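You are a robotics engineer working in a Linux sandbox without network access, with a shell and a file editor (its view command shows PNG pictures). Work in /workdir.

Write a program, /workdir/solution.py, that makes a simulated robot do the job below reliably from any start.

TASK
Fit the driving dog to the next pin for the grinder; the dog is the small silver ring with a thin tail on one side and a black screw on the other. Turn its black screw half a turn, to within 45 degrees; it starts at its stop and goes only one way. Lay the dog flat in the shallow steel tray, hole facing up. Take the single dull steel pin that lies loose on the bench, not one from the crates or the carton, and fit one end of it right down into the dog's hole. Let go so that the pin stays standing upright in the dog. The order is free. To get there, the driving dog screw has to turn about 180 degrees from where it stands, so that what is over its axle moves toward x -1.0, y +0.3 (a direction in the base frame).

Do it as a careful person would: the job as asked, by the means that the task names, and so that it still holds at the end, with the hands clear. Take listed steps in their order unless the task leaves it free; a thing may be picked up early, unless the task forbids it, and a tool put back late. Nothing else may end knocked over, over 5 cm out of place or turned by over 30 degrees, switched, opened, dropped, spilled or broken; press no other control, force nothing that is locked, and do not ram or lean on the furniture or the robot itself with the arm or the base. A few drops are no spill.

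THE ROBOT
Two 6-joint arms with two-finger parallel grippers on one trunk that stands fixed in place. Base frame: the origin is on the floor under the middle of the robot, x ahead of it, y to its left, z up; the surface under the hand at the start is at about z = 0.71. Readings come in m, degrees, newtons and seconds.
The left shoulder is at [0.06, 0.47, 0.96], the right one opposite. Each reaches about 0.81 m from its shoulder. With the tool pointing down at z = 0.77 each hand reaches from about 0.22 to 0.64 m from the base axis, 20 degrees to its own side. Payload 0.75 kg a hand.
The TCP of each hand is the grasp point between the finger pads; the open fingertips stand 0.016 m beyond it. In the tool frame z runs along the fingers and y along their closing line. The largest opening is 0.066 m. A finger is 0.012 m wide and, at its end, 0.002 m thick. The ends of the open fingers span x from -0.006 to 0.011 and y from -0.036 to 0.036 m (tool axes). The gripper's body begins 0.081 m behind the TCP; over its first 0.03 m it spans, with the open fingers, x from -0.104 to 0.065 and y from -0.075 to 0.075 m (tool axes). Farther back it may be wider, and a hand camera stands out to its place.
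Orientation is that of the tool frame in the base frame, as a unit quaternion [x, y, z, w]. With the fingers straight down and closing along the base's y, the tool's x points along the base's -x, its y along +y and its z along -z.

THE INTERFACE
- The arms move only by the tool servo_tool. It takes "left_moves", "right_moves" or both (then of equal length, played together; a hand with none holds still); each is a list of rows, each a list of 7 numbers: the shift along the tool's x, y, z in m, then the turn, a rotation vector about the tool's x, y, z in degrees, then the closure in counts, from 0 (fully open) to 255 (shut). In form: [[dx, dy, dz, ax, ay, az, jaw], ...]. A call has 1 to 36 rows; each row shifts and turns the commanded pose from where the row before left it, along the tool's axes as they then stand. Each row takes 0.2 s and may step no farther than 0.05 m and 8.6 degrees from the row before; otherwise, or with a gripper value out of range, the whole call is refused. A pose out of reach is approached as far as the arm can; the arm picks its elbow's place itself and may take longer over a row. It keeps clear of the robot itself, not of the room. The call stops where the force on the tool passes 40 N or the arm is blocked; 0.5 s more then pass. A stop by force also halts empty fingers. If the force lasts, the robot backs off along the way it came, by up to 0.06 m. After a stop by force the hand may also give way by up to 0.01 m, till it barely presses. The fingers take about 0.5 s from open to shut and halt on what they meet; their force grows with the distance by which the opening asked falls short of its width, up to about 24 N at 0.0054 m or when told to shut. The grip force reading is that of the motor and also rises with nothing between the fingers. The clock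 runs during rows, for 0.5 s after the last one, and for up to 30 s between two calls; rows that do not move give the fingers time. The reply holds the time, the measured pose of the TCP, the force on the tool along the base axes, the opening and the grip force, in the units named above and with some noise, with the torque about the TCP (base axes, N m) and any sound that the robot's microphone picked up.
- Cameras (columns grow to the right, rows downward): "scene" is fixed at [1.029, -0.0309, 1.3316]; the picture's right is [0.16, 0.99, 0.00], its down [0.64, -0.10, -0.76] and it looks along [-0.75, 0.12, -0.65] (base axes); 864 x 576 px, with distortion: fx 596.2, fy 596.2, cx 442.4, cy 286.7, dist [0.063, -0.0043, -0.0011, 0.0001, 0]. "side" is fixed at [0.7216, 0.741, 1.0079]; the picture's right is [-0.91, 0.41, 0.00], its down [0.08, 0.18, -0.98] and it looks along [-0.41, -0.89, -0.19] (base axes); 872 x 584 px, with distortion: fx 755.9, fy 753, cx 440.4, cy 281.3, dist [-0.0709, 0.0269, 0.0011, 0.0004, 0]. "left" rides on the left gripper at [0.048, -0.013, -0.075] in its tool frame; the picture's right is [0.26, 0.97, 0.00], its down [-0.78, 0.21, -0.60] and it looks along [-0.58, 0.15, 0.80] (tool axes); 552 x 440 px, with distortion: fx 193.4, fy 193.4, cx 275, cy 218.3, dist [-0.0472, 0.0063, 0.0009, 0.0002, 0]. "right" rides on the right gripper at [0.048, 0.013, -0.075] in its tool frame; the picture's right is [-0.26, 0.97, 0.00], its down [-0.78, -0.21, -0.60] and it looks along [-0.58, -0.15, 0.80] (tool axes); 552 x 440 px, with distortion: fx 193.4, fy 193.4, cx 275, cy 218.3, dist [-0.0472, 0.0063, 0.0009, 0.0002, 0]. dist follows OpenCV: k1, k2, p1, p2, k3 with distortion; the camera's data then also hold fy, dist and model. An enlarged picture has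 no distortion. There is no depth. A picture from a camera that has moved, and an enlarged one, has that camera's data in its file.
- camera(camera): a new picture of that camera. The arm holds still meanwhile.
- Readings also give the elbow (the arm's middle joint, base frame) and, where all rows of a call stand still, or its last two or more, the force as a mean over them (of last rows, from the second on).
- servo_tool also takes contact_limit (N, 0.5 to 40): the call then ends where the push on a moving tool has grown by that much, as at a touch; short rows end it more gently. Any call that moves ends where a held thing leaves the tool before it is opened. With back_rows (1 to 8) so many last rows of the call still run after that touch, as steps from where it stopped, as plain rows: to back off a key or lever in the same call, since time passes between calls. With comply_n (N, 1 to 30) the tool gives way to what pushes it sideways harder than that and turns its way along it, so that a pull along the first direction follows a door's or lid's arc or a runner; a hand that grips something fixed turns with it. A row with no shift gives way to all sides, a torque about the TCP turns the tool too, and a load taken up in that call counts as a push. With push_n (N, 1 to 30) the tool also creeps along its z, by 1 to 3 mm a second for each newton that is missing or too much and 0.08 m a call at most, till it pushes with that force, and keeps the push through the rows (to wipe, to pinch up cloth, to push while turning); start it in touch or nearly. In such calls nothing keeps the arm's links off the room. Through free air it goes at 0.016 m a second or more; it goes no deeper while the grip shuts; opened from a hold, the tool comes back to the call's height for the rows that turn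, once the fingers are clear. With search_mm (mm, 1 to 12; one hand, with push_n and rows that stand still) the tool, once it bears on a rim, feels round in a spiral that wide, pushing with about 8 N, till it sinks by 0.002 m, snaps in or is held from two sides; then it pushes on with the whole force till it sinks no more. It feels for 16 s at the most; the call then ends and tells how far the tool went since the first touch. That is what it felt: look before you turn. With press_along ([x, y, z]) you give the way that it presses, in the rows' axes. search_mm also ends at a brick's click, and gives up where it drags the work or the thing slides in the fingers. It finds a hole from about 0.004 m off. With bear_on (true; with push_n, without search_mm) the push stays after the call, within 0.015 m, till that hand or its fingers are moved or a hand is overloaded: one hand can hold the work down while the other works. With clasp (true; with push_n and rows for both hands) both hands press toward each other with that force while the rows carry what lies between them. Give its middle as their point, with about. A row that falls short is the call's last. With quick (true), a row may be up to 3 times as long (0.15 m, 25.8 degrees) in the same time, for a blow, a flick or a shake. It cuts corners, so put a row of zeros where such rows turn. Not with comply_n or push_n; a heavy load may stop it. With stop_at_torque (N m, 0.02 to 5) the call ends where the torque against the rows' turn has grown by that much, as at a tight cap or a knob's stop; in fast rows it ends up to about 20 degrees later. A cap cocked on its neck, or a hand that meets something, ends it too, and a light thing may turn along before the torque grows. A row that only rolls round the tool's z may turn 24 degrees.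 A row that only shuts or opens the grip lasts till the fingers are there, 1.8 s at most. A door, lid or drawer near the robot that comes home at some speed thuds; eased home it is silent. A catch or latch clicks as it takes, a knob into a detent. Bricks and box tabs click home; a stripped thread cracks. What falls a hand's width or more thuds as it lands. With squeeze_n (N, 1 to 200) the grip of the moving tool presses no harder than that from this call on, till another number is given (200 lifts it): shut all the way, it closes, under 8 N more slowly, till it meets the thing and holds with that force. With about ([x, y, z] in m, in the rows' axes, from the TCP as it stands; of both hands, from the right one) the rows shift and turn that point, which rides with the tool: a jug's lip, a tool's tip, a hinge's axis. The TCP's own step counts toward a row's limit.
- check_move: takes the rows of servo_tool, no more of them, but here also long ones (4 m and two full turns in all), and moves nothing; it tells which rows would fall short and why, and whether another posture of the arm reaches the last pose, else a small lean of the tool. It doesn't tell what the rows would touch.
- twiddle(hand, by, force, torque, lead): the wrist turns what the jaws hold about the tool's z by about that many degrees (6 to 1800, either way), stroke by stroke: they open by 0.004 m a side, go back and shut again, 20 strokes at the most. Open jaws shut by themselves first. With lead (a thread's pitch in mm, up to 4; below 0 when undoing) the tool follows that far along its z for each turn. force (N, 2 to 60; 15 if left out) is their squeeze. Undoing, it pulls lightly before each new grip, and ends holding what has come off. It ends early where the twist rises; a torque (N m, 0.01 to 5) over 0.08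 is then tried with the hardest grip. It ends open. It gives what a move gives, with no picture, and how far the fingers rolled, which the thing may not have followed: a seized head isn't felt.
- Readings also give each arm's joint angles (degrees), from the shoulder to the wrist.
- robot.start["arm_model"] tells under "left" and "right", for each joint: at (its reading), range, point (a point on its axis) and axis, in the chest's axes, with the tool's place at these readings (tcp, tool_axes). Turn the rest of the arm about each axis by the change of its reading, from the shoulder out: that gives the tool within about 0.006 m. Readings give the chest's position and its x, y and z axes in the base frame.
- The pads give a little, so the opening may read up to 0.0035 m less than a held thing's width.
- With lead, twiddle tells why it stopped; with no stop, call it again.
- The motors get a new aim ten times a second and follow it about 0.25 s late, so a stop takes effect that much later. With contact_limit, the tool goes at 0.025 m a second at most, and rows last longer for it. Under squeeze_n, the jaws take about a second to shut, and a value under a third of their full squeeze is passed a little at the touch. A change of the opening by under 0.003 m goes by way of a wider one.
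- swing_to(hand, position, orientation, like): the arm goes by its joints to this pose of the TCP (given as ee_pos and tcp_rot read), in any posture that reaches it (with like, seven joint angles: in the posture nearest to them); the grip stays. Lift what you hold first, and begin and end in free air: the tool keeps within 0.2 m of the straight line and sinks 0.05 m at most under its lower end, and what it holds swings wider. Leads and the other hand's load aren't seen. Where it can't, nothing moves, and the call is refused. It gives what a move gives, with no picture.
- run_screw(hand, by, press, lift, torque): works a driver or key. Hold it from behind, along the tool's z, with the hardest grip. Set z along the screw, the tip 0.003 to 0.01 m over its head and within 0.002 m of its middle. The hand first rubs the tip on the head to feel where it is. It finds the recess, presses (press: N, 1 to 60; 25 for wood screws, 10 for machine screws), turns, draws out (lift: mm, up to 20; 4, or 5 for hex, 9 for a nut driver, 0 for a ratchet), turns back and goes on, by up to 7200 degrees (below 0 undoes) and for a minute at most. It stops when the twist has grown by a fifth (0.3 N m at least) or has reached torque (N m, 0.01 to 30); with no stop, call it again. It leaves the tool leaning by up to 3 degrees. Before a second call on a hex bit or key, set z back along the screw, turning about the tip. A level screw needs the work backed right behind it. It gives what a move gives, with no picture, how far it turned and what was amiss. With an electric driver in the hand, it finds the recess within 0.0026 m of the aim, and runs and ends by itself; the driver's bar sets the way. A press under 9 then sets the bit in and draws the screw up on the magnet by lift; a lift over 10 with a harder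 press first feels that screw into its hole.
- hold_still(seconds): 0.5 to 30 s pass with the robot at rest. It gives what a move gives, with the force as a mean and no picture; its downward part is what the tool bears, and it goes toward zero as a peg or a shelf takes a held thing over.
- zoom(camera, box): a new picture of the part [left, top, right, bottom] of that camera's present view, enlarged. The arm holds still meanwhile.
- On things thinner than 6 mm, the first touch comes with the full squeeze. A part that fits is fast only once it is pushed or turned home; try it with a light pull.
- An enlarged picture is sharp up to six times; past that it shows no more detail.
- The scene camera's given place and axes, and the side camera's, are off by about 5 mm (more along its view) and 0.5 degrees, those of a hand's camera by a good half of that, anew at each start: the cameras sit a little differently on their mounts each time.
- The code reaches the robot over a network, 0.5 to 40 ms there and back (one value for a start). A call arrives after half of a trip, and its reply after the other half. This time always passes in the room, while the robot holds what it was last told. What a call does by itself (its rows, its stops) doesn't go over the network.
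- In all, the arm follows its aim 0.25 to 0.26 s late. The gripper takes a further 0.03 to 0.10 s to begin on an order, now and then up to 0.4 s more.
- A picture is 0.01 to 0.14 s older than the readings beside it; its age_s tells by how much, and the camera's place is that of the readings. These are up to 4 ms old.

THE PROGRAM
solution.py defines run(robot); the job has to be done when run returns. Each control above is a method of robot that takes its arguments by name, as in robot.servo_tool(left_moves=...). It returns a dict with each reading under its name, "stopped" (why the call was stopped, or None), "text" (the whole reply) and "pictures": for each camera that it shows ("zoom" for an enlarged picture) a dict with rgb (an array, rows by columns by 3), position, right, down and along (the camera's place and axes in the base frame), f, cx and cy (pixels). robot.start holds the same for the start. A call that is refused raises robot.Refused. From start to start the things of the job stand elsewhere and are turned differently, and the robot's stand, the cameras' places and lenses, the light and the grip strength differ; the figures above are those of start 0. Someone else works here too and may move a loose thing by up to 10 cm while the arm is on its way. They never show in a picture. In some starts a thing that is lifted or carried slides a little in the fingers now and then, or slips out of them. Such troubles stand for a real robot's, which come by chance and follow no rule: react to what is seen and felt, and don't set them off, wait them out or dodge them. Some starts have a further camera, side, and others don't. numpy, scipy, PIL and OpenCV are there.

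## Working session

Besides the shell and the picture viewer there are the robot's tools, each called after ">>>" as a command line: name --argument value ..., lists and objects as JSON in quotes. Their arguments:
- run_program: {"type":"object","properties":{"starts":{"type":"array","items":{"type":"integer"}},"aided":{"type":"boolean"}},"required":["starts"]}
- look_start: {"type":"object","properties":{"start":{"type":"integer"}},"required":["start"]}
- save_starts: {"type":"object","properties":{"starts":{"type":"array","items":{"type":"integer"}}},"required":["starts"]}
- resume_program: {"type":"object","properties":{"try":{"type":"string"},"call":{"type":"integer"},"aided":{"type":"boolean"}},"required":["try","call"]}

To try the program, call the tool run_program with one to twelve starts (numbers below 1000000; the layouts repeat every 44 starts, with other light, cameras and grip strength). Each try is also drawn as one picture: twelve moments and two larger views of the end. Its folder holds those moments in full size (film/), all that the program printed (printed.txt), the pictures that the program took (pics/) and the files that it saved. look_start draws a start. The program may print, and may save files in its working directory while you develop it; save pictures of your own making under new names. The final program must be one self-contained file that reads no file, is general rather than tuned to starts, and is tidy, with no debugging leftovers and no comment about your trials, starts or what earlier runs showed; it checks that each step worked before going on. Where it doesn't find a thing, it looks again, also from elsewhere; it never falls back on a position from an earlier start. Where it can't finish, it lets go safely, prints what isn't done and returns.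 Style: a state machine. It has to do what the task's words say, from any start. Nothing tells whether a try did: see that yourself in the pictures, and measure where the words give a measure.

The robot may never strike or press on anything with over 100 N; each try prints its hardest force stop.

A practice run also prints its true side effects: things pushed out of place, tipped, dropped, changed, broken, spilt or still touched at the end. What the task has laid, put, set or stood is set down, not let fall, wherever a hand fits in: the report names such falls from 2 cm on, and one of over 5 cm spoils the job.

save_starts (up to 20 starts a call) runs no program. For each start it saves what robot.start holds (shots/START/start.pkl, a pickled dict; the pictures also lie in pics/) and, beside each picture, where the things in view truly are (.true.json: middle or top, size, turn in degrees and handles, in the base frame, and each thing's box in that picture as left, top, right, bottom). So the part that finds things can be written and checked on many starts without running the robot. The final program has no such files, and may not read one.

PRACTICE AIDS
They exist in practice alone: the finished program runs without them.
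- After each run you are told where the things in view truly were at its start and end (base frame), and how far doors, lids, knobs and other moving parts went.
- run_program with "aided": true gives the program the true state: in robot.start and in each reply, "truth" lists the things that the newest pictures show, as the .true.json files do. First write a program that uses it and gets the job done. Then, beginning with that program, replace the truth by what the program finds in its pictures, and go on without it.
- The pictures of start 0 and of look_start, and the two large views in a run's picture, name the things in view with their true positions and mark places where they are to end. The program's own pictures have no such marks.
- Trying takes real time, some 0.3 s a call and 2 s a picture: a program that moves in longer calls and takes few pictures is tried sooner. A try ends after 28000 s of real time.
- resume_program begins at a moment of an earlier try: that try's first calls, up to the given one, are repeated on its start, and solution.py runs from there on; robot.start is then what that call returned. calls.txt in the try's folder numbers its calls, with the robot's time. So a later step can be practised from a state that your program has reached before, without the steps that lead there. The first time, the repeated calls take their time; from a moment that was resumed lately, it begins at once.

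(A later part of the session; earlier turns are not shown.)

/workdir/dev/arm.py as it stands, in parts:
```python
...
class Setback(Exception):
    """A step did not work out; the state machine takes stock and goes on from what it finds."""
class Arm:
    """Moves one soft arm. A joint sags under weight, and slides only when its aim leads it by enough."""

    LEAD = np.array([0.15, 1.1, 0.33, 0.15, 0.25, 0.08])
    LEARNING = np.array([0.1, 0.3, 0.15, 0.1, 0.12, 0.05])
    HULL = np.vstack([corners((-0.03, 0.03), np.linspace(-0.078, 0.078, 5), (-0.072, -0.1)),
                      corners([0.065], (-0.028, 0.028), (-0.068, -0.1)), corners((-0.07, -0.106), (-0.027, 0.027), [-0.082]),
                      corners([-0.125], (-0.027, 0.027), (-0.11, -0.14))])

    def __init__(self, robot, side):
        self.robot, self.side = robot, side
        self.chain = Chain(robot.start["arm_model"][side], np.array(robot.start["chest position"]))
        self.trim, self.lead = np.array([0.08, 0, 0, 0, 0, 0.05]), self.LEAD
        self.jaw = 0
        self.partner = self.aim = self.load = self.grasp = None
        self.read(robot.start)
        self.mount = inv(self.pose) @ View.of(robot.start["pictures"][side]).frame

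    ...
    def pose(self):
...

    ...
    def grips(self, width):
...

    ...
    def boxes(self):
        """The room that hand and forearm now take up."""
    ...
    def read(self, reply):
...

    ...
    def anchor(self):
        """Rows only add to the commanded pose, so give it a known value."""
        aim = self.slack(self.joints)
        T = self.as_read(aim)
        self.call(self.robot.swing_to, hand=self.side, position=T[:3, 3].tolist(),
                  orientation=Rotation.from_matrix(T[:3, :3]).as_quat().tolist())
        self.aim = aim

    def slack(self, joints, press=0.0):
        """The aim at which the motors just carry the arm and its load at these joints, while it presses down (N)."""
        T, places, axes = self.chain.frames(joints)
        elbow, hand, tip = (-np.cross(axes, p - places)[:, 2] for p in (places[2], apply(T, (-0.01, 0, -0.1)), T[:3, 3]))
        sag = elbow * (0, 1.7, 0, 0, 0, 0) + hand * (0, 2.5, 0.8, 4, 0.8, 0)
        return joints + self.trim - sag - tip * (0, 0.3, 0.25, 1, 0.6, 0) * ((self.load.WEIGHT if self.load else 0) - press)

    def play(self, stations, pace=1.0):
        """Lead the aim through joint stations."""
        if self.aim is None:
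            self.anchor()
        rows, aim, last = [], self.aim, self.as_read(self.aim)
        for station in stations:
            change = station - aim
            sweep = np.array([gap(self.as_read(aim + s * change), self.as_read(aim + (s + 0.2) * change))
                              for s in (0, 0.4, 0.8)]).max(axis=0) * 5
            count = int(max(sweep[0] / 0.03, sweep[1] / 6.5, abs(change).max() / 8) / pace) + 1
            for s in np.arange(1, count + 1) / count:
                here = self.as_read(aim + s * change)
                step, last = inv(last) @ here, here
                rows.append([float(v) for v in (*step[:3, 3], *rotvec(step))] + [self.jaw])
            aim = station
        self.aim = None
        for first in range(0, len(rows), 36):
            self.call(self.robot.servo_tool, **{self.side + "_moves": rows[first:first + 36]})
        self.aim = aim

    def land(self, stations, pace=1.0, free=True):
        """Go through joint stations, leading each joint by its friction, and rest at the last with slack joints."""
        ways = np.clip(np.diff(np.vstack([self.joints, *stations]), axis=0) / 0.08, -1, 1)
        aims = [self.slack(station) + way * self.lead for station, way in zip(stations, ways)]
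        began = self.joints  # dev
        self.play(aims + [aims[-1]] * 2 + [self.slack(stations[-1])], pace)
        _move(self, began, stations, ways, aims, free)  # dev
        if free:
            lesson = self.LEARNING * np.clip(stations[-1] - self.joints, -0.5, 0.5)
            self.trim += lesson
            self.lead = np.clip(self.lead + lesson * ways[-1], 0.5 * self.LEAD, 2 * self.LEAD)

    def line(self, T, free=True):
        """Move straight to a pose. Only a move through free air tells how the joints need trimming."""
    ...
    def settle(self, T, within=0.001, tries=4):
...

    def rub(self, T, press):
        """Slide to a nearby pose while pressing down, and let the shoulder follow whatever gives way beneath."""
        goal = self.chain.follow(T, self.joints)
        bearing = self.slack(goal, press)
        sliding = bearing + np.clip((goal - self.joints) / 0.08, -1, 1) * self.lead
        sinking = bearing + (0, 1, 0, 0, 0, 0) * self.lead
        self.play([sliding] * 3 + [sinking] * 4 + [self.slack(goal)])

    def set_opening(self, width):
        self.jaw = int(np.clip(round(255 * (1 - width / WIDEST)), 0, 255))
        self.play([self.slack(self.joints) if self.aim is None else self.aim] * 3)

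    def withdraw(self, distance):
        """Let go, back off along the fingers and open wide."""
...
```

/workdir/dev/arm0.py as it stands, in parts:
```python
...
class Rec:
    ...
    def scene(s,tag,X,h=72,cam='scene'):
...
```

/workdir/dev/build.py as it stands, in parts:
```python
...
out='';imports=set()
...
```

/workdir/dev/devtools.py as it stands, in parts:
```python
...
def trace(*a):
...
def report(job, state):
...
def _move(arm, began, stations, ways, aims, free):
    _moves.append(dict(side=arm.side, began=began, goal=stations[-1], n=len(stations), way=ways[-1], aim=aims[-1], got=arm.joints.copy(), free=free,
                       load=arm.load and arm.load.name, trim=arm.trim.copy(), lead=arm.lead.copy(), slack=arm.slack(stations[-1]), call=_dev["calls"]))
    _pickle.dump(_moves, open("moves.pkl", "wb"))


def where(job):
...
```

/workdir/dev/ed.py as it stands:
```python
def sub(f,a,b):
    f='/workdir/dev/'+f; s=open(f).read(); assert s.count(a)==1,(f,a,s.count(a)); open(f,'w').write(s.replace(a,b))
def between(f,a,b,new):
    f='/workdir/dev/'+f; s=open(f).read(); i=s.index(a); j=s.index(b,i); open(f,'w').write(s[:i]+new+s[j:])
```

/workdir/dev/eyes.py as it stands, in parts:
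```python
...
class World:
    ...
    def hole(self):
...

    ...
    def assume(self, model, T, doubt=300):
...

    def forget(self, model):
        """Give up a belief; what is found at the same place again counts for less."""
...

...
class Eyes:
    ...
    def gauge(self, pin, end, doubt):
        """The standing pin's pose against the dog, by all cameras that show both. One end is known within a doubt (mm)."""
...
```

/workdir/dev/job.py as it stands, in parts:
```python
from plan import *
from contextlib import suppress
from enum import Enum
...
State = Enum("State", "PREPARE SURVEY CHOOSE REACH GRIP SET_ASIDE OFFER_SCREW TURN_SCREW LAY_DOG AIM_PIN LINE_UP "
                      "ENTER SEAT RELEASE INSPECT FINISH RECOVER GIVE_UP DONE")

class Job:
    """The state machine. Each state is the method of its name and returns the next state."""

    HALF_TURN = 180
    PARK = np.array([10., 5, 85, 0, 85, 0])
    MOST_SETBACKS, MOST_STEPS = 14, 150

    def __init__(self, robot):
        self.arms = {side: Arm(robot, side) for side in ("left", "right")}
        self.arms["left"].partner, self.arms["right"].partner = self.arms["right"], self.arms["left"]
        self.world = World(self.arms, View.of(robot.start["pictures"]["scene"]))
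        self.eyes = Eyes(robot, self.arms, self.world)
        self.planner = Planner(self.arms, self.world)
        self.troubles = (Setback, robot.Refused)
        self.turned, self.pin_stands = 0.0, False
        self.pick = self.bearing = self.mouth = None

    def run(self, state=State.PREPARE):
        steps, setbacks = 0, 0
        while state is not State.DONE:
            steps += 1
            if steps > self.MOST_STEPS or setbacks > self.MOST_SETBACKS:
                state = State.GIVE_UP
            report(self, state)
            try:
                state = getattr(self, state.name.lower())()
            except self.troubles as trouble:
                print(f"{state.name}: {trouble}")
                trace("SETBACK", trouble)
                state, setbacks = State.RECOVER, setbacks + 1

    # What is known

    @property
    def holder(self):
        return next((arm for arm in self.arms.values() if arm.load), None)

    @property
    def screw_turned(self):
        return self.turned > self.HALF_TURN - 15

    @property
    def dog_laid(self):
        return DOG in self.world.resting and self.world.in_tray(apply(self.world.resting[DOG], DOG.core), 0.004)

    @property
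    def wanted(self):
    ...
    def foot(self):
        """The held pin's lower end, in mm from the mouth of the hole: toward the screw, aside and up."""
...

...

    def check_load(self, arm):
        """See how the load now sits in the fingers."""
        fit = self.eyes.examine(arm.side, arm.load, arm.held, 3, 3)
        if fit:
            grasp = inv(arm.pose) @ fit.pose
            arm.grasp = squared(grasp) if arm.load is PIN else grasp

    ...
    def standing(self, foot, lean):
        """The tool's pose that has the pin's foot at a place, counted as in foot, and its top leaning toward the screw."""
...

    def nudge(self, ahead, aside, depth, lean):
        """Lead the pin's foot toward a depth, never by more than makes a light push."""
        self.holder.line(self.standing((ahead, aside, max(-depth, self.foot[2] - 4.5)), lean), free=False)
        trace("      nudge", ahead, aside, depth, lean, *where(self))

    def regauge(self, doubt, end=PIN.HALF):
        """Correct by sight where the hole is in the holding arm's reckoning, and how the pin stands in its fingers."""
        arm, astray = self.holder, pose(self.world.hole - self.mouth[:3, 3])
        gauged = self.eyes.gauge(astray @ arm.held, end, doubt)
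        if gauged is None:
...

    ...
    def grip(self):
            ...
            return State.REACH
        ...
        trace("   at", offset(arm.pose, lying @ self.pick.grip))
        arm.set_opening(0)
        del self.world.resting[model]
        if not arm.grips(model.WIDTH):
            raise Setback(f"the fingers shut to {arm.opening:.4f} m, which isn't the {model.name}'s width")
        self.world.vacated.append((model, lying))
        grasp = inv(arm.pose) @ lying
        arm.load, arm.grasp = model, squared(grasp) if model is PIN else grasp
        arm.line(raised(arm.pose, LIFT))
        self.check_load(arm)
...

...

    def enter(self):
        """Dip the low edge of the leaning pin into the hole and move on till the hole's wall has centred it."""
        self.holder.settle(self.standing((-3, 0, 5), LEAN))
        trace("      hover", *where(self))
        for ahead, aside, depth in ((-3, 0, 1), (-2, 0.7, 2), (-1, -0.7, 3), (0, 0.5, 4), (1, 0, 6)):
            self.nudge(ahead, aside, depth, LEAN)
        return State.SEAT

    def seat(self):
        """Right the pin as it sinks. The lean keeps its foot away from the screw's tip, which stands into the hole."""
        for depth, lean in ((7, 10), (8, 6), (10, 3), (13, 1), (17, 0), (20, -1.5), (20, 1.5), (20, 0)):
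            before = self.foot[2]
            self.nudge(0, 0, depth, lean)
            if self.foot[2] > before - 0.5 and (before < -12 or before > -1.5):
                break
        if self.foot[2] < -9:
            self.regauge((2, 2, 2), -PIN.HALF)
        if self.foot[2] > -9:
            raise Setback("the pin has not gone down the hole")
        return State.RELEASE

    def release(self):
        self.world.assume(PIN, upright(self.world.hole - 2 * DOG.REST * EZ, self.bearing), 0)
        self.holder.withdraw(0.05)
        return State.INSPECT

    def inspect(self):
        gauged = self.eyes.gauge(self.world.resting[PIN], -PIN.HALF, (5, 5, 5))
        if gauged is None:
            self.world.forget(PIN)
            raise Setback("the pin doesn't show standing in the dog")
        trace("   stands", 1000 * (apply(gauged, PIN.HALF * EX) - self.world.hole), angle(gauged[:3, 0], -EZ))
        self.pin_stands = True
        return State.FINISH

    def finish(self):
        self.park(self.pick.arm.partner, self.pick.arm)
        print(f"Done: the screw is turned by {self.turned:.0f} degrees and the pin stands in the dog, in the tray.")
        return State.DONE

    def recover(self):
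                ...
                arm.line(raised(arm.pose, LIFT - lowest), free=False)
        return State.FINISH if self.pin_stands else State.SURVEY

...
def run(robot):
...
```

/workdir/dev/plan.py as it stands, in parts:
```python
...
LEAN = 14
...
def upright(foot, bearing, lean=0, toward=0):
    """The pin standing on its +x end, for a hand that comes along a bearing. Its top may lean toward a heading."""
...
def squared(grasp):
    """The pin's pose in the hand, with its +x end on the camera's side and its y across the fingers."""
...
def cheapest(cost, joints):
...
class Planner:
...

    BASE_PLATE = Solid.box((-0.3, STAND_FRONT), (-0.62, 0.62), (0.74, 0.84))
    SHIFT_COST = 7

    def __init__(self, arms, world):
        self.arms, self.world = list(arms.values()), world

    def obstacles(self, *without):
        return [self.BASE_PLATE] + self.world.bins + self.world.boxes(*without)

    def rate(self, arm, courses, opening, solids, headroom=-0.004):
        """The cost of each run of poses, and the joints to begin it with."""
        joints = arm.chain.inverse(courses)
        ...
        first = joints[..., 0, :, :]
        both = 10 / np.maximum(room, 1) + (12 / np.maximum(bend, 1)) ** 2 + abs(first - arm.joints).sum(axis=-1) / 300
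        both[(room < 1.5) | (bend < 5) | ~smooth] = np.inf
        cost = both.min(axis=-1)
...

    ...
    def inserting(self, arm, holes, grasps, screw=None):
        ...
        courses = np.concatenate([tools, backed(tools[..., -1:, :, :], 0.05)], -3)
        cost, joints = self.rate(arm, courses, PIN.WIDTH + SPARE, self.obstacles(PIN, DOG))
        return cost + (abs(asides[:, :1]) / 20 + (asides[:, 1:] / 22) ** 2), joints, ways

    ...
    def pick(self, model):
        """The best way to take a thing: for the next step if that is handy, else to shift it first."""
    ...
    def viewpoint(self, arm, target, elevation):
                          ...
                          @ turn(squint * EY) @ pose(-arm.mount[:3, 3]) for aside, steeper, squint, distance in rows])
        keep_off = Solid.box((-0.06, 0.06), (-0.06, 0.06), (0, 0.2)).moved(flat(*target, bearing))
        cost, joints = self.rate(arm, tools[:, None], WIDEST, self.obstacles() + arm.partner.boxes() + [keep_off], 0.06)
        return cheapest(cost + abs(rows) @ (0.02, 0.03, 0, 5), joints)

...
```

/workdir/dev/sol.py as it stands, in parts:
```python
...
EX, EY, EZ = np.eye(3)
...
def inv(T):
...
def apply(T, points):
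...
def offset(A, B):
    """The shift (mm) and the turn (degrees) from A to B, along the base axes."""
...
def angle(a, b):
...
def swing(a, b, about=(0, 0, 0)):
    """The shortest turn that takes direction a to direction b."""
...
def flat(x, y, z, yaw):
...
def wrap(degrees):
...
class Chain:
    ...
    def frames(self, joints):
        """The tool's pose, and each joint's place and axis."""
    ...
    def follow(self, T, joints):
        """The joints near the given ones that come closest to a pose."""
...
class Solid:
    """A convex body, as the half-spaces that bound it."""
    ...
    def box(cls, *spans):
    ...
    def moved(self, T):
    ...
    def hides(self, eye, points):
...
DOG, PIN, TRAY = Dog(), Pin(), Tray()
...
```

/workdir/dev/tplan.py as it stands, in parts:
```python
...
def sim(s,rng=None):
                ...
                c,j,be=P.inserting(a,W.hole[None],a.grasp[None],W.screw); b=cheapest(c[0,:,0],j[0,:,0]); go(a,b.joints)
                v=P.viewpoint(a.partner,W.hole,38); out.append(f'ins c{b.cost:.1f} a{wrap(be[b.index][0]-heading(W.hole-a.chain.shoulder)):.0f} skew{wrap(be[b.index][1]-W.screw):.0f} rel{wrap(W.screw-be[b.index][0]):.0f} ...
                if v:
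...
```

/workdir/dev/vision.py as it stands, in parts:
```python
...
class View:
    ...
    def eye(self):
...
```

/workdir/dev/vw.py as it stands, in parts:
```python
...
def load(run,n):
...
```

```bash
cd /workdir/dev; python3 - <<'EOF'
from ed import *
between('arm.py','    def slack(','    def play(','''    def aim_for(self, joints, ways=0, press=0):
        """The aim that slides the joints the given ways to these angles, or just holds them there, pressing down (N)."""
        T, places, axes = self.chain.frames(joints)
        elbow, hand, tip = (-np.cross(axes, p - places)[:, 2] for p in (places[2], apply(T, (-0.01, 0, -0.1)), T[:3, 3]))
        weight = (self.load.WEIGHT if self.load else 0) - press
        sag = elbow * (0, 1.7, 0, 0, 0, 0) + hand * (0, 2.5, 0.8, 4, 0.8, 0) + weight * tip * (0, 0.3, 0.25, 1, 0.6, 0)
        return joints + self.trim - sag + ways * (self.lead + sag * (0, 0.5, 0, 0, 0, 0))

''')
s=open('arm.py').read()
s=s.replace('self.slack(station) + way * self.lead','self.aim_for(station, way)').replace('self.slack(','self.aim_for(')
open('arm.py','w').write(s)
sub('arm.py','[0.15, 1.1, 0.33, 0.15, 0.25, 0.08]','[0.16, 0.38, 0.38, 0.2, 0.23, 0.12]')
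sub('arm.py','np.array([0.08, 0, 0, 0, 0, 0.05]), self.LEAD','np.array([0.03, 0.12, 0, 0, 0, 0]), self.LEAD')
sub('arm.py','0.5 * self.LEAD, 2 * self.LEAD','0.3 * self.LEAD, 2 * self.LEAD')
between('arm.py','    def rub(','    def set_opening(','''    def rub(self, T, press):
        """Slide to a nearby pose while pressing down, and let the shoulder follow whatever gives way beneath."""
        goal = self.chain.follow(T, self.joints)
        sliding = self.aim_for(goal, np.clip((goal - self.joints) / 0.08, -1, 1), press)
        sinking = self.aim_for(goal, np.eye(6)[1], press)
        self.play([sliding] * 3 + [sinking] * 4 + [self.aim_for(goal)], 0.35)

''')
sub('devtools.py','arm.slack(','arm.aim_for(')
sub('plan.py','''headroom=-0.004):
        """The cost of each run of poses, and the joints to begin it with."""''','''headroom=-0.004, steady=14):
        """The cost of each run of poses, and the joints to begin it with. A wrist bent less than steady moves roughly."""''')
sub('plan.py','(12 / np.maximum(bend, 1))','(steady / np.maximum(bend, 1))')
sub('plan.py','self.obstacles(PIN, DOG))\n        return cost + (abs','self.obstacles(PIN, DOG), steady=40)\n        return cost + (abs')
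sub('plan.py','''        keep_off = Solid.box((-0.06, 0.06), (-0.06, 0.06), (0, 0.2)).moved(flat(*target, bearing))
''','''        keep_off = [Solid.box((-0.06, 0.06), (-0.06, 0.06), (0, 0.2)).moved(flat(*target, bearing)),
                    Solid.box((0, 1), (-0.02, 0.02), (-0.02, 0.02)).moved(
                        pose(target + 0.03 * EZ) @ swing(EX, self.world.scene[:3, 3] - target))]
''')
sub('plan.py','+ [keep_off], 0.06','+ keep_off, 0.06')
sub('tplan.py',"rel{wrap(W.screw-be[b.index][0]):.0f}')","rel{wrap(W.screw-be[b.index][0]):.0f} q2 {a.joints[1]:.0f} q5 {a.joints[4]:.0f} {a.chain.follow(upright(W.hole,be[b.index][0])@inv(a.grasp),a.joints)[4]:.0f}')")
EOF
cat > pl.sh <<'EOF'
#!/bin/bash
cd /workdir/dev
(OMP_NUM_THREADS=1 python3 tplan.py "range($1,$2,2)" > p0.txt & OMP_NUM_THREADS=1 python3 tplan.py "range($1+1,$2,2)" > p1.txt; wait); sort -n p0.txt p1.txt > p.txt
EOF
chmod +x pl.sh; python3 build.py; ./pl.sh 0 44; sed -E 's/ bins.*laid//; s/\[[^]]*\]//g; s/  */ /g' p.txt | cut -c1-220
```

```text
 0 | r:pin c12.6 tilt-15 lean0 ins c8.1 a0 skew0 rel-101 q2 60 q5 -21 -17 view d0.30 az-87 1s
 1 | r:pin c5.4 tilt-30 lean0 ins c4.0 a-15 skew0 rel76 q2 35 q5 -32 -33 view d0.42 az-60 1s
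 2 | r:pin~ c17.6 tilt15 lean0 aside(0.45,-0.03,160) | l:pin c7.4 tilt-30 lean0 ins c4.4 a-30 skew0 rel52 q2 48 q5 41 36 view d0.42 az106 3s
 3 | r:pin~ c22.5 tilt-29 lean-16 aside(0.42,0.07,40) | l:pin c6.4 tilt-30 lean0 ins c4.4 a-30 skew0 rel65 q2 43 q5 41 38 view d0.42 az105 3s
 4 | r:pin c6.6 tilt-22 lean0 ins c4.4 a0 skew0 rel-96 q2 47 q5 -30 -29 view d0.30 az-121 1s
 5 | r:pin c6.3 tilt-22 lean0 ins c4.3 a15 skew0 rel-54 q2 38 q5 -31 -43 view d0.30 az-100 1s
 6 | r:pin c5.4 tilt-22 lean0 ins c3.2 a0 skew0 rel-111 q2 47 q5 -37 -30 view d0.30 az-92 1s
 7 | r:pin c7.2 tilt-22 lean0 ins c5.2 a-30 skew0 rel18 q2 54 q5 36 40 view d0.34 az-55 1s
 8 | r:pin~ c18.6 tilt15 lean8 aside(0.45,-0.03,160) | l:pin c7.3 tilt-30 lean0 ins c4.6 a30 skew0 rel-71 q2 43 q5 -42 -38 view d0.42 az51 3s
 9 | r:pin~ c27.1 tilt0 lean16 aside(0.42,-0.03,140) | l:pin c7.2 tilt-30 lean0 ins c4.8 a30 skew0 rel-94 q2 50 q5 -45 -36 view d0.46 az47 2s
10 | r:pin c6.4 tilt-30 lean0 ins c5.1 a-30 skew0 rel31 q2 54 q5 -41 -34 view d0.38 az-61 1s
11 | r:pin c6.1 tilt-30 lean0 ins c4.4 a30 skew0 rel-79 q2 45 q5 43 37 view d0.30 az-122 1s
12 | r:pin c12.4 tilt-29 lean16 ins c4.5 a30 skew0 rel-52 q2 43 q5 42 36 view d0.30 az-127 1s
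13 | r:pin c5.8 tilt-30 lean0 ins c4.5 a-30 skew0 rel78 q2 45 q5 43 37 view d0.42 az-49 1s
14 | r:pin c7.1 tilt-22 lean0 ins c4.8 a15 skew0 rel-91 q2 52 q5 -33 -30 view d0.30 az-138 5s
15 | r:pin c7.7 tilt-22 lean0 ins c4.0 a0 skew22 rel47 q2 35 q5 -33 -44 view d0.34 az-96 3s
16 | r:pin c5.2 tilt-30 lean0 ins c3.3 a0 skew0 rel-132 q2 38 q5 -42 -28 view d0.30 az-101 2s
17 | r:pin c6.2 tilt-22 lean0 ins c3.6 a0 skew0 rel-73 q2 40 q5 -28 -37 view d0.30 az-101 2s
18 | r:pin c5.7 tilt-22 lean0 ins c2.7 a0 skew0 rel78 q2 34 q5 -39 -47 view d0.38 az-83 2s
19 | r:pin c8.0 tilt-22 lean0 ins c5.4 a-15 skew0 rel-113 q2 54 q5 -30 -25 view d0.30 az-77 1s
20 | r:pin c7.0 tilt-15 lean0 ins c3.9 a0 skew0 rel-96 q2 56 q5 -32 -30 view d0.30 az-87 3s
21 | r:pin c5.7 tilt-30 lean0 ins c4.0 a-30 skew0 rel75 q2 35 q5 -44 -43 view d0.38 az-58 1s
22 | r:pin~ c16.0 tilt0 lean0 aside(0.35,-0.03,80) | l:pin c6.7 tilt-30 lean0 ins c4.5 a30 skew0 rel-16 q2 52 q5 38 35 view d0.38 az52 6s
23 | l:pin c10.0 tilt-29 lean-16 ins c3.9 a30 skew0 rel-72 q2 37 q5 43 41 view d0.46 az45 1s
24 | r:pin c5.8 tilt-30 lean0 ins c4.8 a-30 skew0 rel67 q2 51 q5 43 35 view d0.38 az-55 1s
25 | r:pin c6.3 tilt-22 lean0 ins c3.4 a-15 skew0 rel113 q2 38 q5 -56 -49 view d0.38 az-64 1s
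26 | r:pin c5.7 tilt-30 lean0 ins c4.9 a30 skew0 rel-44 q2 56 q5 43 34 view d0.30 az-119 1s
27 | r:pin c5.6 tilt-30 lean0 ins c4.4 a30 skew0 rel-34 q2 38 q5 36 39 view d0.30 az-118 1s
28 | r:pin c9.0 tilt-22 lean0 ins c5.7 a-45 skew0 rel26 q2 57 q5 53 54 view d0.38 az-44 2s
29 | r:pin c5.7 tilt-30 lean0 ins c4.5 a30 skew0 rel-67 q2 45 q5 42 37 view d0.30 az-127 3s
30 | r:pin~ c17.1 tilt15 lean0 aside(0.45,-0.03,160) | l:pin c8.4 tilt-30 lean0 ins c5.3 a-30 skew0 rel-24 q2 53 q5 31 34 view d0.34 az109 3s
31 | r:pin c6.2 tilt-30 lean0 ins c4.6 a30 skew0 rel-67 q2 45 q5 42 37 view d0.30 az-120 3s
32 | l:pin c7.3 tilt-30 lean0 ins c4.9 a-30 skew0 rel54 q2 54 q5 -43 -35 view d0.30 az110 2s
33 | r:pin~ c16.6 tilt15 lean0 aside(0.45,-0.03,160) | l:pin c6.0 tilt-30 lean0 ins c3.6 a0 skew0 rel-77 q2 27 q5 -31 -39 view d0.50 az72 3s
34 | r:pin c6.1 tilt-30 lean0 ins c4.8 a-30 skew0 rel46 q2 55 q5 43 34 view d0.42 az-48 1s
35 | r:pin c5.9 tilt-30 lean0 ins c4.7 a30 skew0 rel-21 q2 51 q5 38 35 view d0.30 az-118 1s
36 | r:pin c7.0 tilt-15 lean0 ins c3.8 a15 skew0 rel-78 q2 50 q5 -38 -42 view d0.30 az-106 1s
37 | r:pin c6.1 tilt-30 lean0 ins c4.6 a-30 skew0 rel41 q2 53 q5 41 35 view d0.34 az-58 1s
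38 | r:pin c9.7 tilt-15 lean0 ins c6.3 a0 skew0 rel-123 q2 61 q5 -36 -25 view d0.30 az-87 2s
39 | r:pin c7.0 tilt-30 lean0 ins c6.1 a30 skew0 rel-27 q2 62 q5 45 34 view d0.30 az-111 1s
40 | r:pin c5.7 tilt-30 lean0 ins c4.3 a30 skew0 rel-83 q2 40 q5 45 40 view d0.30 az-128 3s
41 | r:pin c5.5 tilt-30 lean0 ins c3.9 a-15 skew0 rel63 q2 28 q5 -33 -41 view d0.34 az-76 1s
42 | r:pin c7.2 tilt-30 lean0 ins c5.3 a-30 skew0 rel13 q2 48 q5 -35 -35 view d0.34 az-60 2s
43 | r:pin c8.1 tilt-15 lean0 ins c4.8 a0 skew0 rel-78 q2 53 q5 -26 -32 view d0.30 az-91 1s
```

```bash
cd /workdir/dev; python3 - <<'EOF'
from ed import *
sub('plan.py','SHIFT_COST = 7','SHIFT_COST = 8')
sub('plan.py','''        return cheapest(cost + abs(rows)''','''        cost += 5 * sum(box.hides(target, (tools @ arm.mount)[:, :3, 3]) for box in arm.partner.boxes())
        return cheapest(cost + abs(rows)''')
sub('plan.py','''        self.arms, self.world = list(arms.values()), world
''','''        self.arms, self.world = list(arms.values()), world
        self.variety, self.dice = 0, np.random.default_rng(0)
''')
sub('plan.py','''        both[(room < 1.5)''','''        both += self.variety * self.dice.random(both.shape)
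        both[(room < 1.5)''')
between('job.py','    def run(self','    # What is known','''    def run(self, state=State.PREPARE):
        visits, setbacks = Counter(), Counter()
        while state is not State.DONE:
            visits[state] += 1
            if visits[state] > self.MOST_VISITS or max(setbacks.values(), default=0) > self.MOST_SETBACKS:
                state = State.GIVE_UP
            report(self, state)
            try:
                state = getattr(self, state.name.lower())()
            except self.troubles as trouble:
                print(f"{state.name}: {trouble}")
                trace("SETBACK", state.name, trouble)
                setbacks[state] += 1
                self.planner.variety = 2 * (setbacks[state] - 1)
                state = State.RECOVER

''')
sub('job.py','MOST_SETBACKS, MOST_STEPS = 14, 150','MOST_SETBACKS, MOST_VISITS = 7, 50')
sub('job.py','from contextlib','from collections import Counter\nfrom contextlib')
between('job.py','    def nudge(','    def regauge(','''    def rub(self, ahead, aside, lean, press):
        self.holder.rub(self.standing((ahead, aside, self.foot[2]), lean), press)
        trace("      rub", ahead, aside, lean, *where(self))

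''')
between('job.py','    def enter(','    def finish(','''    def enter(self):
        """Dip the low edge of the leaning pin into the hole, and rub on till the hole has centred it."""
        self.holder.settle(self.standing((-3, 0, 4), LEAN))
        trace("      hover", *where(self))
        self.holder.line(self.standing((-3, 0, 0.5), LEAN), free=False)
        for ahead, aside in ((-2.5, 0), (-1.5, 0), (-0.5, 0), (0.5, 0), (-0.5, 1), (-0.5, -1), (1.5, 0), (-0.5, 2), (-0.5, -2)):
            self.rub(ahead, aside, LEAN, 1.5)
            if ahead > -1 and self.foot[2] < -3.5:
                break
        return State.SEAT

    def seat(self):
        """Right the pin as it sinks. The lean keeps its foot away from the screw's tip, which stands into the hole."""
        for lean in (11, 8, 5, 3, 1, 0, -1.5, 0, 1.5, 0):
            before = self.foot[2]
            self.rub(0, 0, lean, 2.5)
            if self.foot[2] > -1.5 or (lean == 0 and before - 0.7 < self.foot[2] < -12):
                break
        if self.foot[2] < -9:
            self.regauge((5, 5, 5), -PIN.HALF)
        if self.foot[2] > -9 or np.linalg.norm(self.foot[:2]) > 8:
            raise Setback("the pin has not gone down the hole")
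        return State.RELEASE

    def release(self):
        self.releases.append(self.holder.pose)
        self.world.assume(PIN, upright(self.world.hole - 2 * DOG.REST * EZ, self.bearing), 0)
        self.holder.withdraw(0.05)
        return State.INSPECT

    def inspect(self):
        seated = self.world.resting[PIN]
        gauged = self.eyes.gauge(seated, -PIN.HALF, (5, 5, 5))
        if gauged is None:
            self.world.forget(PIN)
            raise Setback("the pin doesn't show standing in the dog")
        trace("   stands", offset(seated, gauged))
        self.pin_stands = (gauged - seated)[2, 3] < 0.0035
        if self.pin_stands:
            return State.FINISH
        return State.RETAKE if len(self.releases) < 3 else State.GIVE_UP

    def retake(self):
        self.pick.arm.settle(self.releases[-1])
        self.seize(self.pick.arm, PIN)
        return State.SEAT

''')
sub('job.py','ENTER SEAT RELEASE INSPECT','ENTER SEAT RELEASE INSPECT RETAKE')
sub('job.py','self.turned, self.pin_stands = 0.0, False','self.turned, self.releases, self.pin_stands = 0.0, [], False')
sub('job.py','''        arm.set_opening(0)
        del self.world.resting[model]
        if not arm.grips(model.WIDTH):
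            raise Setback(f"the fingers shut to {arm.opening:.4f} m, which isn't the {model.name}'s width")
        self.world.vacated.append((model, lying))
        grasp = inv(arm.pose) @ lying
        arm.load, arm.grasp = model, squared(grasp) if model is PIN else grasp
''','''        self.seize(arm, model)
        self.world.vacated.append((model, lying))
        grasp = inv(arm.pose) @ lying
        arm.grasp = squared(grasp) if model is PIN else grasp
''')
sub('job.py','''    def check_load(''','''    def seize(self, arm, model):
        arm.set_opening(0)
        del self.world.resting[model]
        if not arm.grips(model.WIDTH):
            raise Setback(f"the fingers shut to {arm.opening:.4f} m, which isn't the {model.name}'s width")
        arm.load = model

    def check_load(''')
sub('job.py','''        return State.FINISH if self.pin_stands else State.SURVEY''','''        if self.pin_stands:
            return State.FINISH
        return State.INSPECT if self.pin_released else State.SURVEY''')
sub('job.py','''    @property
    def wanted(''','''    @property
    def pin_released(self):
        return PIN in self.world.resting and angle(self.world.resting[PIN][:3, 0], -EZ) < 45

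    @property
    def wanted(''')
EOF
cat > ../ins.sh <<'EOF'
#!/bin/bash
# compact insertion log
for r in /workdir/runs/$1; do echo "#### $(basename $r)"; grep -E "SETBACK|hover|rub|stands" $r/out.txt | sed -E 's/ +rub [^(]*\(([^|]*)\|.*,?0\.7([0-9]+)$/(\1\/\2)/; s/ +hover \(([^|]*)\|.*,?0\.7([0-9]+)$/H(\1\/\2)/; s/ +/ /g' | tr '\n' ' ' ; echo; done
EOF
chmod +x ../ins.sh; python3 build.py
```

```text
(no output)
```

>>> run_program --starts '[2,5,6,8,10,11,12,13]' --aided true

```text
start 2: the program ran to its end; ended at 332 s after 157 calls; force stops 0; side effects: none; picture: runs/038_start2/film.png
truly, at the start (base frame, m): driving dog screw middle [0.375, 0.103, 0.717], turned to 0.0 degrees (shut 0.0, open 450.0); driving dog middle [0.406, 0.136, 0.717], turned -134.0 degrees; steel tray top [0.631, 0.21, 0.713], turned -139.0 degrees; unground steel pin middle [0.485, -0.083, 0.716], turned 18.0 degrees; driving dog bore top [0.395, 0.124, 0.71], turned -154.0 degrees; steel tray middle [0.631, 0.21, 0.722], turned -139.0 degrees; supplies drawer middle [0.515, 0.45, 0.607], slid to 0.0 (shut 0.0, open 0.3)
truly, at the end (base frame, m): driving dog screw middle [0.634, 0.182, 0.721], turned to 181.0 degrees (shut 0.0, open 450.0); driving dog middle [0.589, 0.186, 0.721], turned -5.0 degrees; steel tray top [0.631, 0.21, 0.713], turned -139.0 degrees; unground steel pin middle [0.606, 0.184, 0.789], turned -133.0 degrees; driving dog bore top [0.606, 0.184, 0.714], turned -25.0 degrees; red reject bin middle [0.73, -0.34, 0.772], turned -90.0 degrees; steel tray middle [0.631, 0.21, 0.722], turned -139.0 degrees
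truly, parts that move: driving dog screw turns from 0 (shut) to 450 (open) degrees: 0 at the start, 0 to 181 on the way, 181 at the end; supplies drawer slides from 0 (shut) to 300 (open) mm: 0 at the start, 0 to 0 on the way, 0 at the end; tool drawer slides from 0 (shut) to 300 (open) mm: 0 at the start, 0 to 0 on the way, 0 at the end; screw tip slides from 0 (shut) to 1 (open) mm: 0.5 at the start, 0.5 to 0.5 on the way, 0.5 at the end; comparator arm turns from 0 (shut) to 100 (open) degrees: 100 at the start, 100 to 100 on the way, 100 at the end
Done: the screw is turned by 180 degrees and the pin stands in the dog, in the tray.

start 5: the program ran to its end; ended at 267 s after 129 calls; force stops 0; side effects: none; picture: runs/038_start5/film.png
truly, at the start (base frame, m): driving dog screw middle [0.287, 0.026, 0.717], turned to 0.0 degrees (shut 0.0, open 450.0); driving dog middle [0.282, -0.018, 0.717], turned 84.0 degrees; steel tray top [0.569, -0.139, 0.713], turned -141.0 degrees; unground steel pin middle [0.344, -0.149, 0.716], turned -120.0 degrees; driving dog bore top [0.284, -0.002, 0.71], turned 64.0 degrees; steel tray middle [0.569, -0.139, 0.722], turned -141.0 degrees; tool drawer middle [0.415, -0.2, 0.607], slid to 0.0 (shut 0.0, open 0.3); red reject bin middle [0.63, -0.49, 0.772], turned -90.0 degrees
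truly, at the end (base frame, m): driving dog screw middle [0.569, -0.16, 0.721], turned to 182.6 degrees (shut 0.0, open 450.0); driving dog middle [0.524, -0.162, 0.721], turned 2.0 degrees; steel tray top [0.569, -0.139, 0.713], turned -141.0 degrees; unground steel pin middle [0.541, -0.161, 0.789], turned 50.0 degrees; driving dog bore top [0.541, -0.162, 0.714], turned -18.0 degrees; red reject bin middle [0.63, -0.49, 0.772], turned -90.0 degrees; grey pin crate middle [0.668, 0.639, 0.858], turned 97.0 degrees; lower grey crate middle [0.668, 0.639, 0.761], turned 97.0 degrees; steel tray middle [0.569, -0.139, 0.722], turned -141.0 degrees
truly, parts that move: driving dog screw turns from 0 (shut) to 450 (open) degrees: 0 at the start, 0 to 182.6 on the way, 182.6 at the end; tool drawer slides from 0 (shut) to 300 (open) mm: 0 at the start, 0 to 0 on the way, 0 at the end; supplies drawer slides from 0 (shut) to 300 (open) mm: 0 at the start, 0 to 0 on the way, 0 at the end; screw tip slides from 0 (shut) to 1 (open) mm: 0.5 at the start, 0.5 to 0.5 on the way, 0.5 at the end; comparator plunger slides from 0 (shut) to 5 (open) mm: -0 at the start, -0 to -0 on the way, -0 at the end; comparator arm turns from 0 (shut) to 100 (open) degrees: 100 at the start, 100 to 100 on the way, 100 at the end
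Done: the screw is turned by 180 degrees and the pin stands in the dog, in the tray.

start 6: the program ran to its end; ended at 260 s after 128 calls; force stops 0; side effects: none; picture: runs/038_start6/film.png
truly, at the start (base frame, m): driving dog screw middle [0.301, -0.137, 0.717], turned to 0.0 degrees (shut 0.0, open 450.0); driving dog middle [0.311, -0.093, 0.717], turned -102.0 degrees; steel tray top [0.542, -0.025, 0.713], turned 130.0 degrees; unground steel pin middle [0.331, -0.262, 0.716], turned 59.0 degrees; driving dog bore top [0.307, -0.109, 0.71], turned -122.0 degrees; steel tray middle [0.542, -0.025, 0.722], turned 130.0 degrees; tool drawer middle [0.415, -0.15, 0.607], slid to 0.0 (shut 0.0, open 0.3); red reject bin middle [0.63, -0.44, 0.772], turned -90.0 degrees
truly, at the end (base frame, m): driving dog screw middle [0.519, -0.035, 0.721], turned to 182.1 degrees (shut 0.0, open 450.0); driving dog middle [0.503, 0.007, 0.721], turned -69.0 degrees; steel tray top [0.542, -0.025, 0.713], turned 130.0 degrees; unground steel pin middle [0.509, -0.008, 0.789], turned -147.0 degrees; driving dog bore top [0.509, -0.008, 0.714], turned -89.0 degrees; red reject bin middle [0.63, -0.44, 0.772], turned -90.0 degrees; grey pin crate middle [0.668, 0.689, 0.858], turned 97.0 degrees
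truly, parts that move: driving dog screw turns from 0 (shut) to 450 (open) degrees: 0 at the start, 0 to 182.1 on the way, 182.1 at the end; tool drawer slides from 0 (shut) to 300 (open) mm: 0 at the start, 0 to 0 on the way, 0 at the end; screw tip slides from 0 (shut) to 1 (open) mm: 0.5 at the start, 0.5 to 0.5 on the way, 0.5 at the end; comparator plunger slides from 0 (shut) to 5 (open) mm: -0 at the start, -0 to -0 on the way, -0 at the end; supplies drawer slides from 0 (shut) to 300 (open) mm: 0 at the start, 0 to 0 on the way, 0 at the end; comparator arm turns from 0 (shut) to 100 (open) degrees: 100 at the start, 100 to 100 on the way, 100 at the end
Done: the screw is turned by 180 degrees and the pin stands in the dog, in the tray.

start 8: the program ran to its end; ended at 316 s after 148 calls; force stops 0; side effects: none; picture: runs/038_start8/film.png
truly, at the start (base frame, m): driving dog screw middle [0.36, 0.081, 0.717], turned to 0.0 degrees (shut 0.0, open 450.0); driving dog middle [0.364, 0.126, 0.717], turned -96.0 degrees; steel tray top [0.604, 0.175, 0.713], turned 155.0 degrees; unground steel pin middle [0.486, -0.025, 0.716], turned -135.0 degrees; driving dog bore top [0.363, 0.11, 0.71], turned -116.0 degrees; steel tray middle [0.604, 0.175, 0.722], turned 155.0 degrees; rubber stamp middle [0.721, 0.41, 0.749], turned 135.0 degrees; hex key set middle [0.375, 0.106, 0.598], turned 135.0 degrees; tool drawer middle [0.541, 0.116, 0.607], slid to 0.0 (shut 0.0, open 0.3)
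truly, at the end (base frame, m): driving dog screw middle [0.584, 0.163, 0.721], turned to 181.0 degrees (shut 0.0, open 450.0); driving dog middle [0.567, 0.204, 0.721], turned -68.0 degrees; steel tray top [0.604, 0.175, 0.713], turned 155.0 degrees; unground steel pin middle [0.573, 0.189, 0.789], turned -5.0 degrees; driving dog bore top [0.573, 0.189, 0.714], turned -88.0 degrees; comparator arm middle [0.7, 0.672, 0.867], turned to 100.0 degrees (shut 0.0, open 100.0); rubber stamp middle [0.721, 0.41, 0.749], turned 135.0 degrees; steel tray middle [0.604, 0.175, 0.722], turned 155.0 degrees
truly, parts that move: driving dog screw turns from 0 (shut) to 450 (open) degrees: 0 at the start, 0 to 181 on the way, 181 at the end; tool drawer slides from 0 (shut) to 300 (open) mm: 0 at the start, 0 to 0 on the way, 0 at the end; supplies drawer slides from 0 (shut) to 300 (open) mm: 0 at the start, 0 to 0 on the way, 0 at the end; screw tip slides from 0 (shut) to 1 (open) mm: 0.5 at the start, 0.5 to 0.5 on the way, 0.5 at the end; comparator arm turns from 0 (shut) to 100 (open) degrees: 100 at the start, 100 to 100 on the way, 100 at the end
Done: the screw is turned by 180 degrees and the pin stands in the dog, in the tray.

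start 10: the program ran to its end; ended at 283 s after 134 calls; force stops 0; side effects: dog tipped; picture: runs/038_start10/film.png
truly, at the start (base frame, m): driving dog screw middle [0.278, 0.078, 0.717], turned to 0.0 degrees (shut 0.0, open 450.0); driving dog middle [0.267, 0.034, 0.717], turned 76.0 degrees; steel tray top [0.519, 0.03, 0.713], turned 91.0 degrees; unground steel pin middle [0.429, -0.178, 0.716], turned -4.0 degrees; driving dog bore top [0.271, 0.05, 0.71], turned 56.0 degrees; steel tray middle [0.519, 0.03, 0.722], turned 91.0 degrees; supplies drawer middle [0.415, 0.35, 0.607], slid to 0.0 (shut 0.0, open 0.3); tool drawer middle [0.415, -0.15, 0.607], slid to 0.0 (shut 0.0, open 0.3); ground steel pin middle [0.677, 0.654, 0.822], turned -173.0 degrees
truly, at the end (base frame, m): driving dog screw middle [0.538, 0.016, 0.721], turned to 181.3 degrees (shut 0.0, open 450.0); driving dog middle [0.509, -0.019, 0.721], turned 51.0 degrees; steel tray top [0.519, 0.03, 0.713], turned 91.0 degrees; unground steel pin middle [0.52, -0.006, 0.789], turned -68.0 degrees; driving dog bore top [0.52, -0.006, 0.728], turned 71.0 degrees; red reject bin middle [0.63, -0.44, 0.772], turned -90.0 degrees; ground steel pin middle [0.677, 0.654, 0.822], turned -173.0 degrees; grey pin crate middle [0.668, 0.689, 0.858], turned 97.0 degrees; ground steel pin middle [0.676, 0.666, 0.822], turned -173.0 degrees; ground steel pin middle [0.672, 0.678, 0.822], turned -173.0 degrees; ground steel pin middle [0.673, 0.697, 0.832], turned 7.0 degrees; ground steel pin middle [0.673, 0.691, 0.822], turned -173.0 degrees; ground steel pin middle [0.671, 0.709, 0.832], turned 7.0 degrees; ground steel pin middle [0.668, 0.721, 0.832], turned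 -173.0 degrees
truly, parts that move: driving dog screw turns from 0 (shut) to 450 (open) degrees: 0 at the start, 0 to 181.3 on the way, 181.3 at the end; supplies drawer slides from 0 (shut) to 300 (open) mm: 0 at the start, 0 to 0 on the way, 0 at the end; tool drawer slides from 0 (shut) to 300 (open) mm: 0 at the start, 0 to 0 on the way, 0 at the end; screw tip slides from 0 (shut) to 1 (open) mm: 0.5 at the start, 0.5 to 0.5 on the way, 0.5 at the end; comparator arm turns from 0 (shut) to 100 (open) degrees: 100 at the start, 100 to 100 on the way, 100 at the end
OFFER_SCREW: the right arm was stopped: stopped in row 16 (right hand): the held thing left the tool; the commanded pose is now the measured one
Done: the screw is turned by 180 degrees and the pin stands in the dog, in the tray.

start 11: the program ran to its end; ended at 264 s after 125 calls; force stops 0; side effects: none; picture: runs/038_start11/film.png
truly, at the start (base frame, m): driving dog screw middle [0.423, -0.123, 0.717], turned to 0.0 degrees (shut 0.0, open 450.0); driving dog middle [0.379, -0.125, 0.717], turned 2.0 degrees; steel tray top [0.537, -0.06, 0.713], turned -172.0 degrees; unground steel pin middle [0.325, -0.25, 0.716], turned 32.0 degrees; driving dog bore top [0.395, -0.124, 0.71], turned -18.0 degrees; steel tray middle [0.537, -0.06, 0.722], turned -172.0 degrees; hex key set middle [0.34, -0.04, 0.598], turned 90.0 degrees; tool drawer middle [0.465, -0.15, 0.607], slid to 0.0 (shut 0.0, open 0.3); red reject bin middle [0.68, -0.44, 0.772], turned -90.0 degrees; spanner middle [0.33, -0.23, 0.588], turned 93.0 degrees; rubber stamp middle [0.8, -0.07, 0.749], turned 90.0 degrees; supplies drawer middle [0.465, 0.35, 0.607], slid to 0.0 (shut 0.0, open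 0.3)
truly, at the end (base frame, m): driving dog screw middle [0.534, -0.074, 0.721], turned to 180.6 degrees (shut 0.0, open 450.0); driving dog middle [0.489, -0.077, 0.721], turned 3.0 degrees; steel tray top [0.537, -0.06, 0.713], turned -172.0 degrees; unground steel pin middle [0.505, -0.076, 0.789], turned -107.0 degrees; driving dog bore top [0.505, -0.076, 0.714], turned -17.0 degrees; red reject bin middle [0.68, -0.44, 0.772], turned -90.0 degrees; grey pin crate middle [0.718, 0.689, 0.858], turned 97.0 degrees; supplies drawer middle [0.465, 0.35, 0.607], slid to 0.0 (shut 0.0, open 0.3)
truly, parts that move: driving dog screw turns from 0 (shut) to 450 (open) degrees: 0 at the start, 0 to 180.6 on the way, 180.6 at the end; tool drawer slides from 0 (shut) to 300 (open) mm: 0 at the start, 0 to 0 on the way, 0 at the end; supplies drawer slides from 0 (shut) to 300 (open) mm: 0 at the start, 0 to 0 on the way, 0 at the end; screw tip slides from 0 (shut) to 1 (open) mm: 0.5 at the start, 0.5 to 0.5 on the way, 0.5 at the end
Done: the screw is turned by 180 degrees and the pin stands in the dog, in the tray.

start 12: the program ran to its end; ended at 572 s after 313 calls; force stops 0; side effects: none; picture: runs/038_start12/film.png
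truly, at the start (base frame, m): driving dog screw middle [0.319, 0.028, 0.717], turned to 0.0 degrees (shut 0.0, open 450.0); driving dog middle [0.311, -0.016, 0.717], turned 80.0 degrees; steel tray top [0.508, -0.029, 0.713], turned 175.0 degrees; unground steel pin middle [0.238, -0.189, 0.716], turned -97.0 degrees; driving dog bore top [0.314, 0.0, 0.71], turned 60.0 degrees; steel tray middle [0.508, -0.029, 0.722], turned 175.0 degrees; tool drawer middle [0.415, -0.15, 0.607], slid to 0.0 (shut 0.0, open 0.3); supplies drawer middle [0.415, 0.35, 0.607], slid to 0.0 (shut 0.0, open 0.3)
truly, at the end (base frame, m): driving dog screw middle [0.52, -0.021, 0.721], turned to 180.7 degrees (shut 0.0, open 450.0); driving dog middle [0.476, -0.029, 0.721], turned 10.0 degrees; steel tray top [0.508, -0.029, 0.713], turned 175.0 degrees; unground steel pin middle [0.238, -0.189, 0.716], turned -97.0 degrees; driving dog bore top [0.492, -0.026, 0.714], turned -10.0 degrees; red reject bin middle [0.63, -0.44, 0.772], turned -90.0 degrees; grey pin crate middle [0.668, 0.689, 0.858], turned 97.0 degrees
truly, parts that move: driving dog screw turns from 0 (shut) to 450 (open) degrees: 0 at the start, 0 to 180.7 on the way, 180.7 at the end; tool drawer slides from 0 (shut) to 300 (open) mm: 0 at the start, 0 to 0 on the way, 0 at the end; supplies drawer slides from 0 (shut) to 300 (open) mm: 0 at the start, 0 to 0 on the way, 0 at the end; screw tip slides from 0 (shut) to 1 (open) mm: 0.5 at the start, 0.5 to 0.5 on the way, 0.5 at the end
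REACH: no hand can take the pin where it lies
REACH: no hand can take the pin where it lies
REACH: the pin doesn't show where it was
REACH: no hand can take the pin where it lies
REACH: no hand can take the pin where it lies
REACH: the pin doesn't show where it was
REACH: no hand can take the pin where it lies
REACH: no hand can take the pin where it lies
Stopped. Not done: standing the pin in the dog

start 13: the program ran to its end; ended at 275 s after 130 calls; force stops 0; side effects: none; picture: runs/038_start13/film.png
truly, at the start (base frame, m): driving dog screw middle [0.456, 0.077, 0.717], turned to 0.0 degrees (shut 0.0, open 450.0); driving dog middle [0.431, 0.039, 0.717], turned 57.0 degrees; steel tray top [0.616, -0.174, 0.713], turned -149.0 degrees; unground steel pin middle [0.364, -0.149, 0.716], turned 100.0 degrees; driving dog bore top [0.44, 0.053, 0.71], turned 37.0 degrees; steel tray middle [0.616, -0.174, 0.722], turned -149.0 degrees; tool drawer middle [0.465, -0.2, 0.607], slid to 0.0 (shut 0.0, open 0.3); supplies drawer middle [0.465, 0.3, 0.607], slid to 0.0 (shut 0.0, open 0.3)
truly, at the end (base frame, m): driving dog screw middle [0.595, -0.165, 0.721], turned to 180.4 degrees (shut 0.0, open 450.0); driving dog middle [0.58, -0.207, 0.721], turned 70.0 degrees; steel tray top [0.615, -0.174, 0.713], turned -149.0 degrees; unground steel pin middle [0.585, -0.192, 0.789], turned 38.0 degrees; driving dog bore top [0.585, -0.192, 0.714], turned 50.0 degrees; red reject bin middle [0.68, -0.49, 0.772], turned -90.0 degrees; grey pin crate middle [0.718, 0.639, 0.858], turned 97.0 degrees; steel tray middle [0.615, -0.174, 0.722], turned -149.0 degrees
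truly, parts that move: driving dog screw turns from 0 (shut) to 450 (open) degrees: 0 at the start, 0 to 180.4 on the way, 180.4 at the end; tool drawer slides from 0 (shut) to 300 (open) mm: 0 at the start, 0 to 0 on the way, 0 at the end; supplies drawer slides from 0 (shut) to 300 (open) mm: 0 at the start, 0 to 0 on the way, 0 at the end; screw tip slides from 0 (shut) to 1 (open) mm: 0.5 at the start, 0.5 to 0.5 on the way, 0.5 at the end; comparator plunger slides from 0 (shut) to 5 (open) mm: -0 at the start, -0 to -0 on the way, -0 at the end
Done: the screw is turned by 180 degrees and the pin stands in the dog, in the tray.
```

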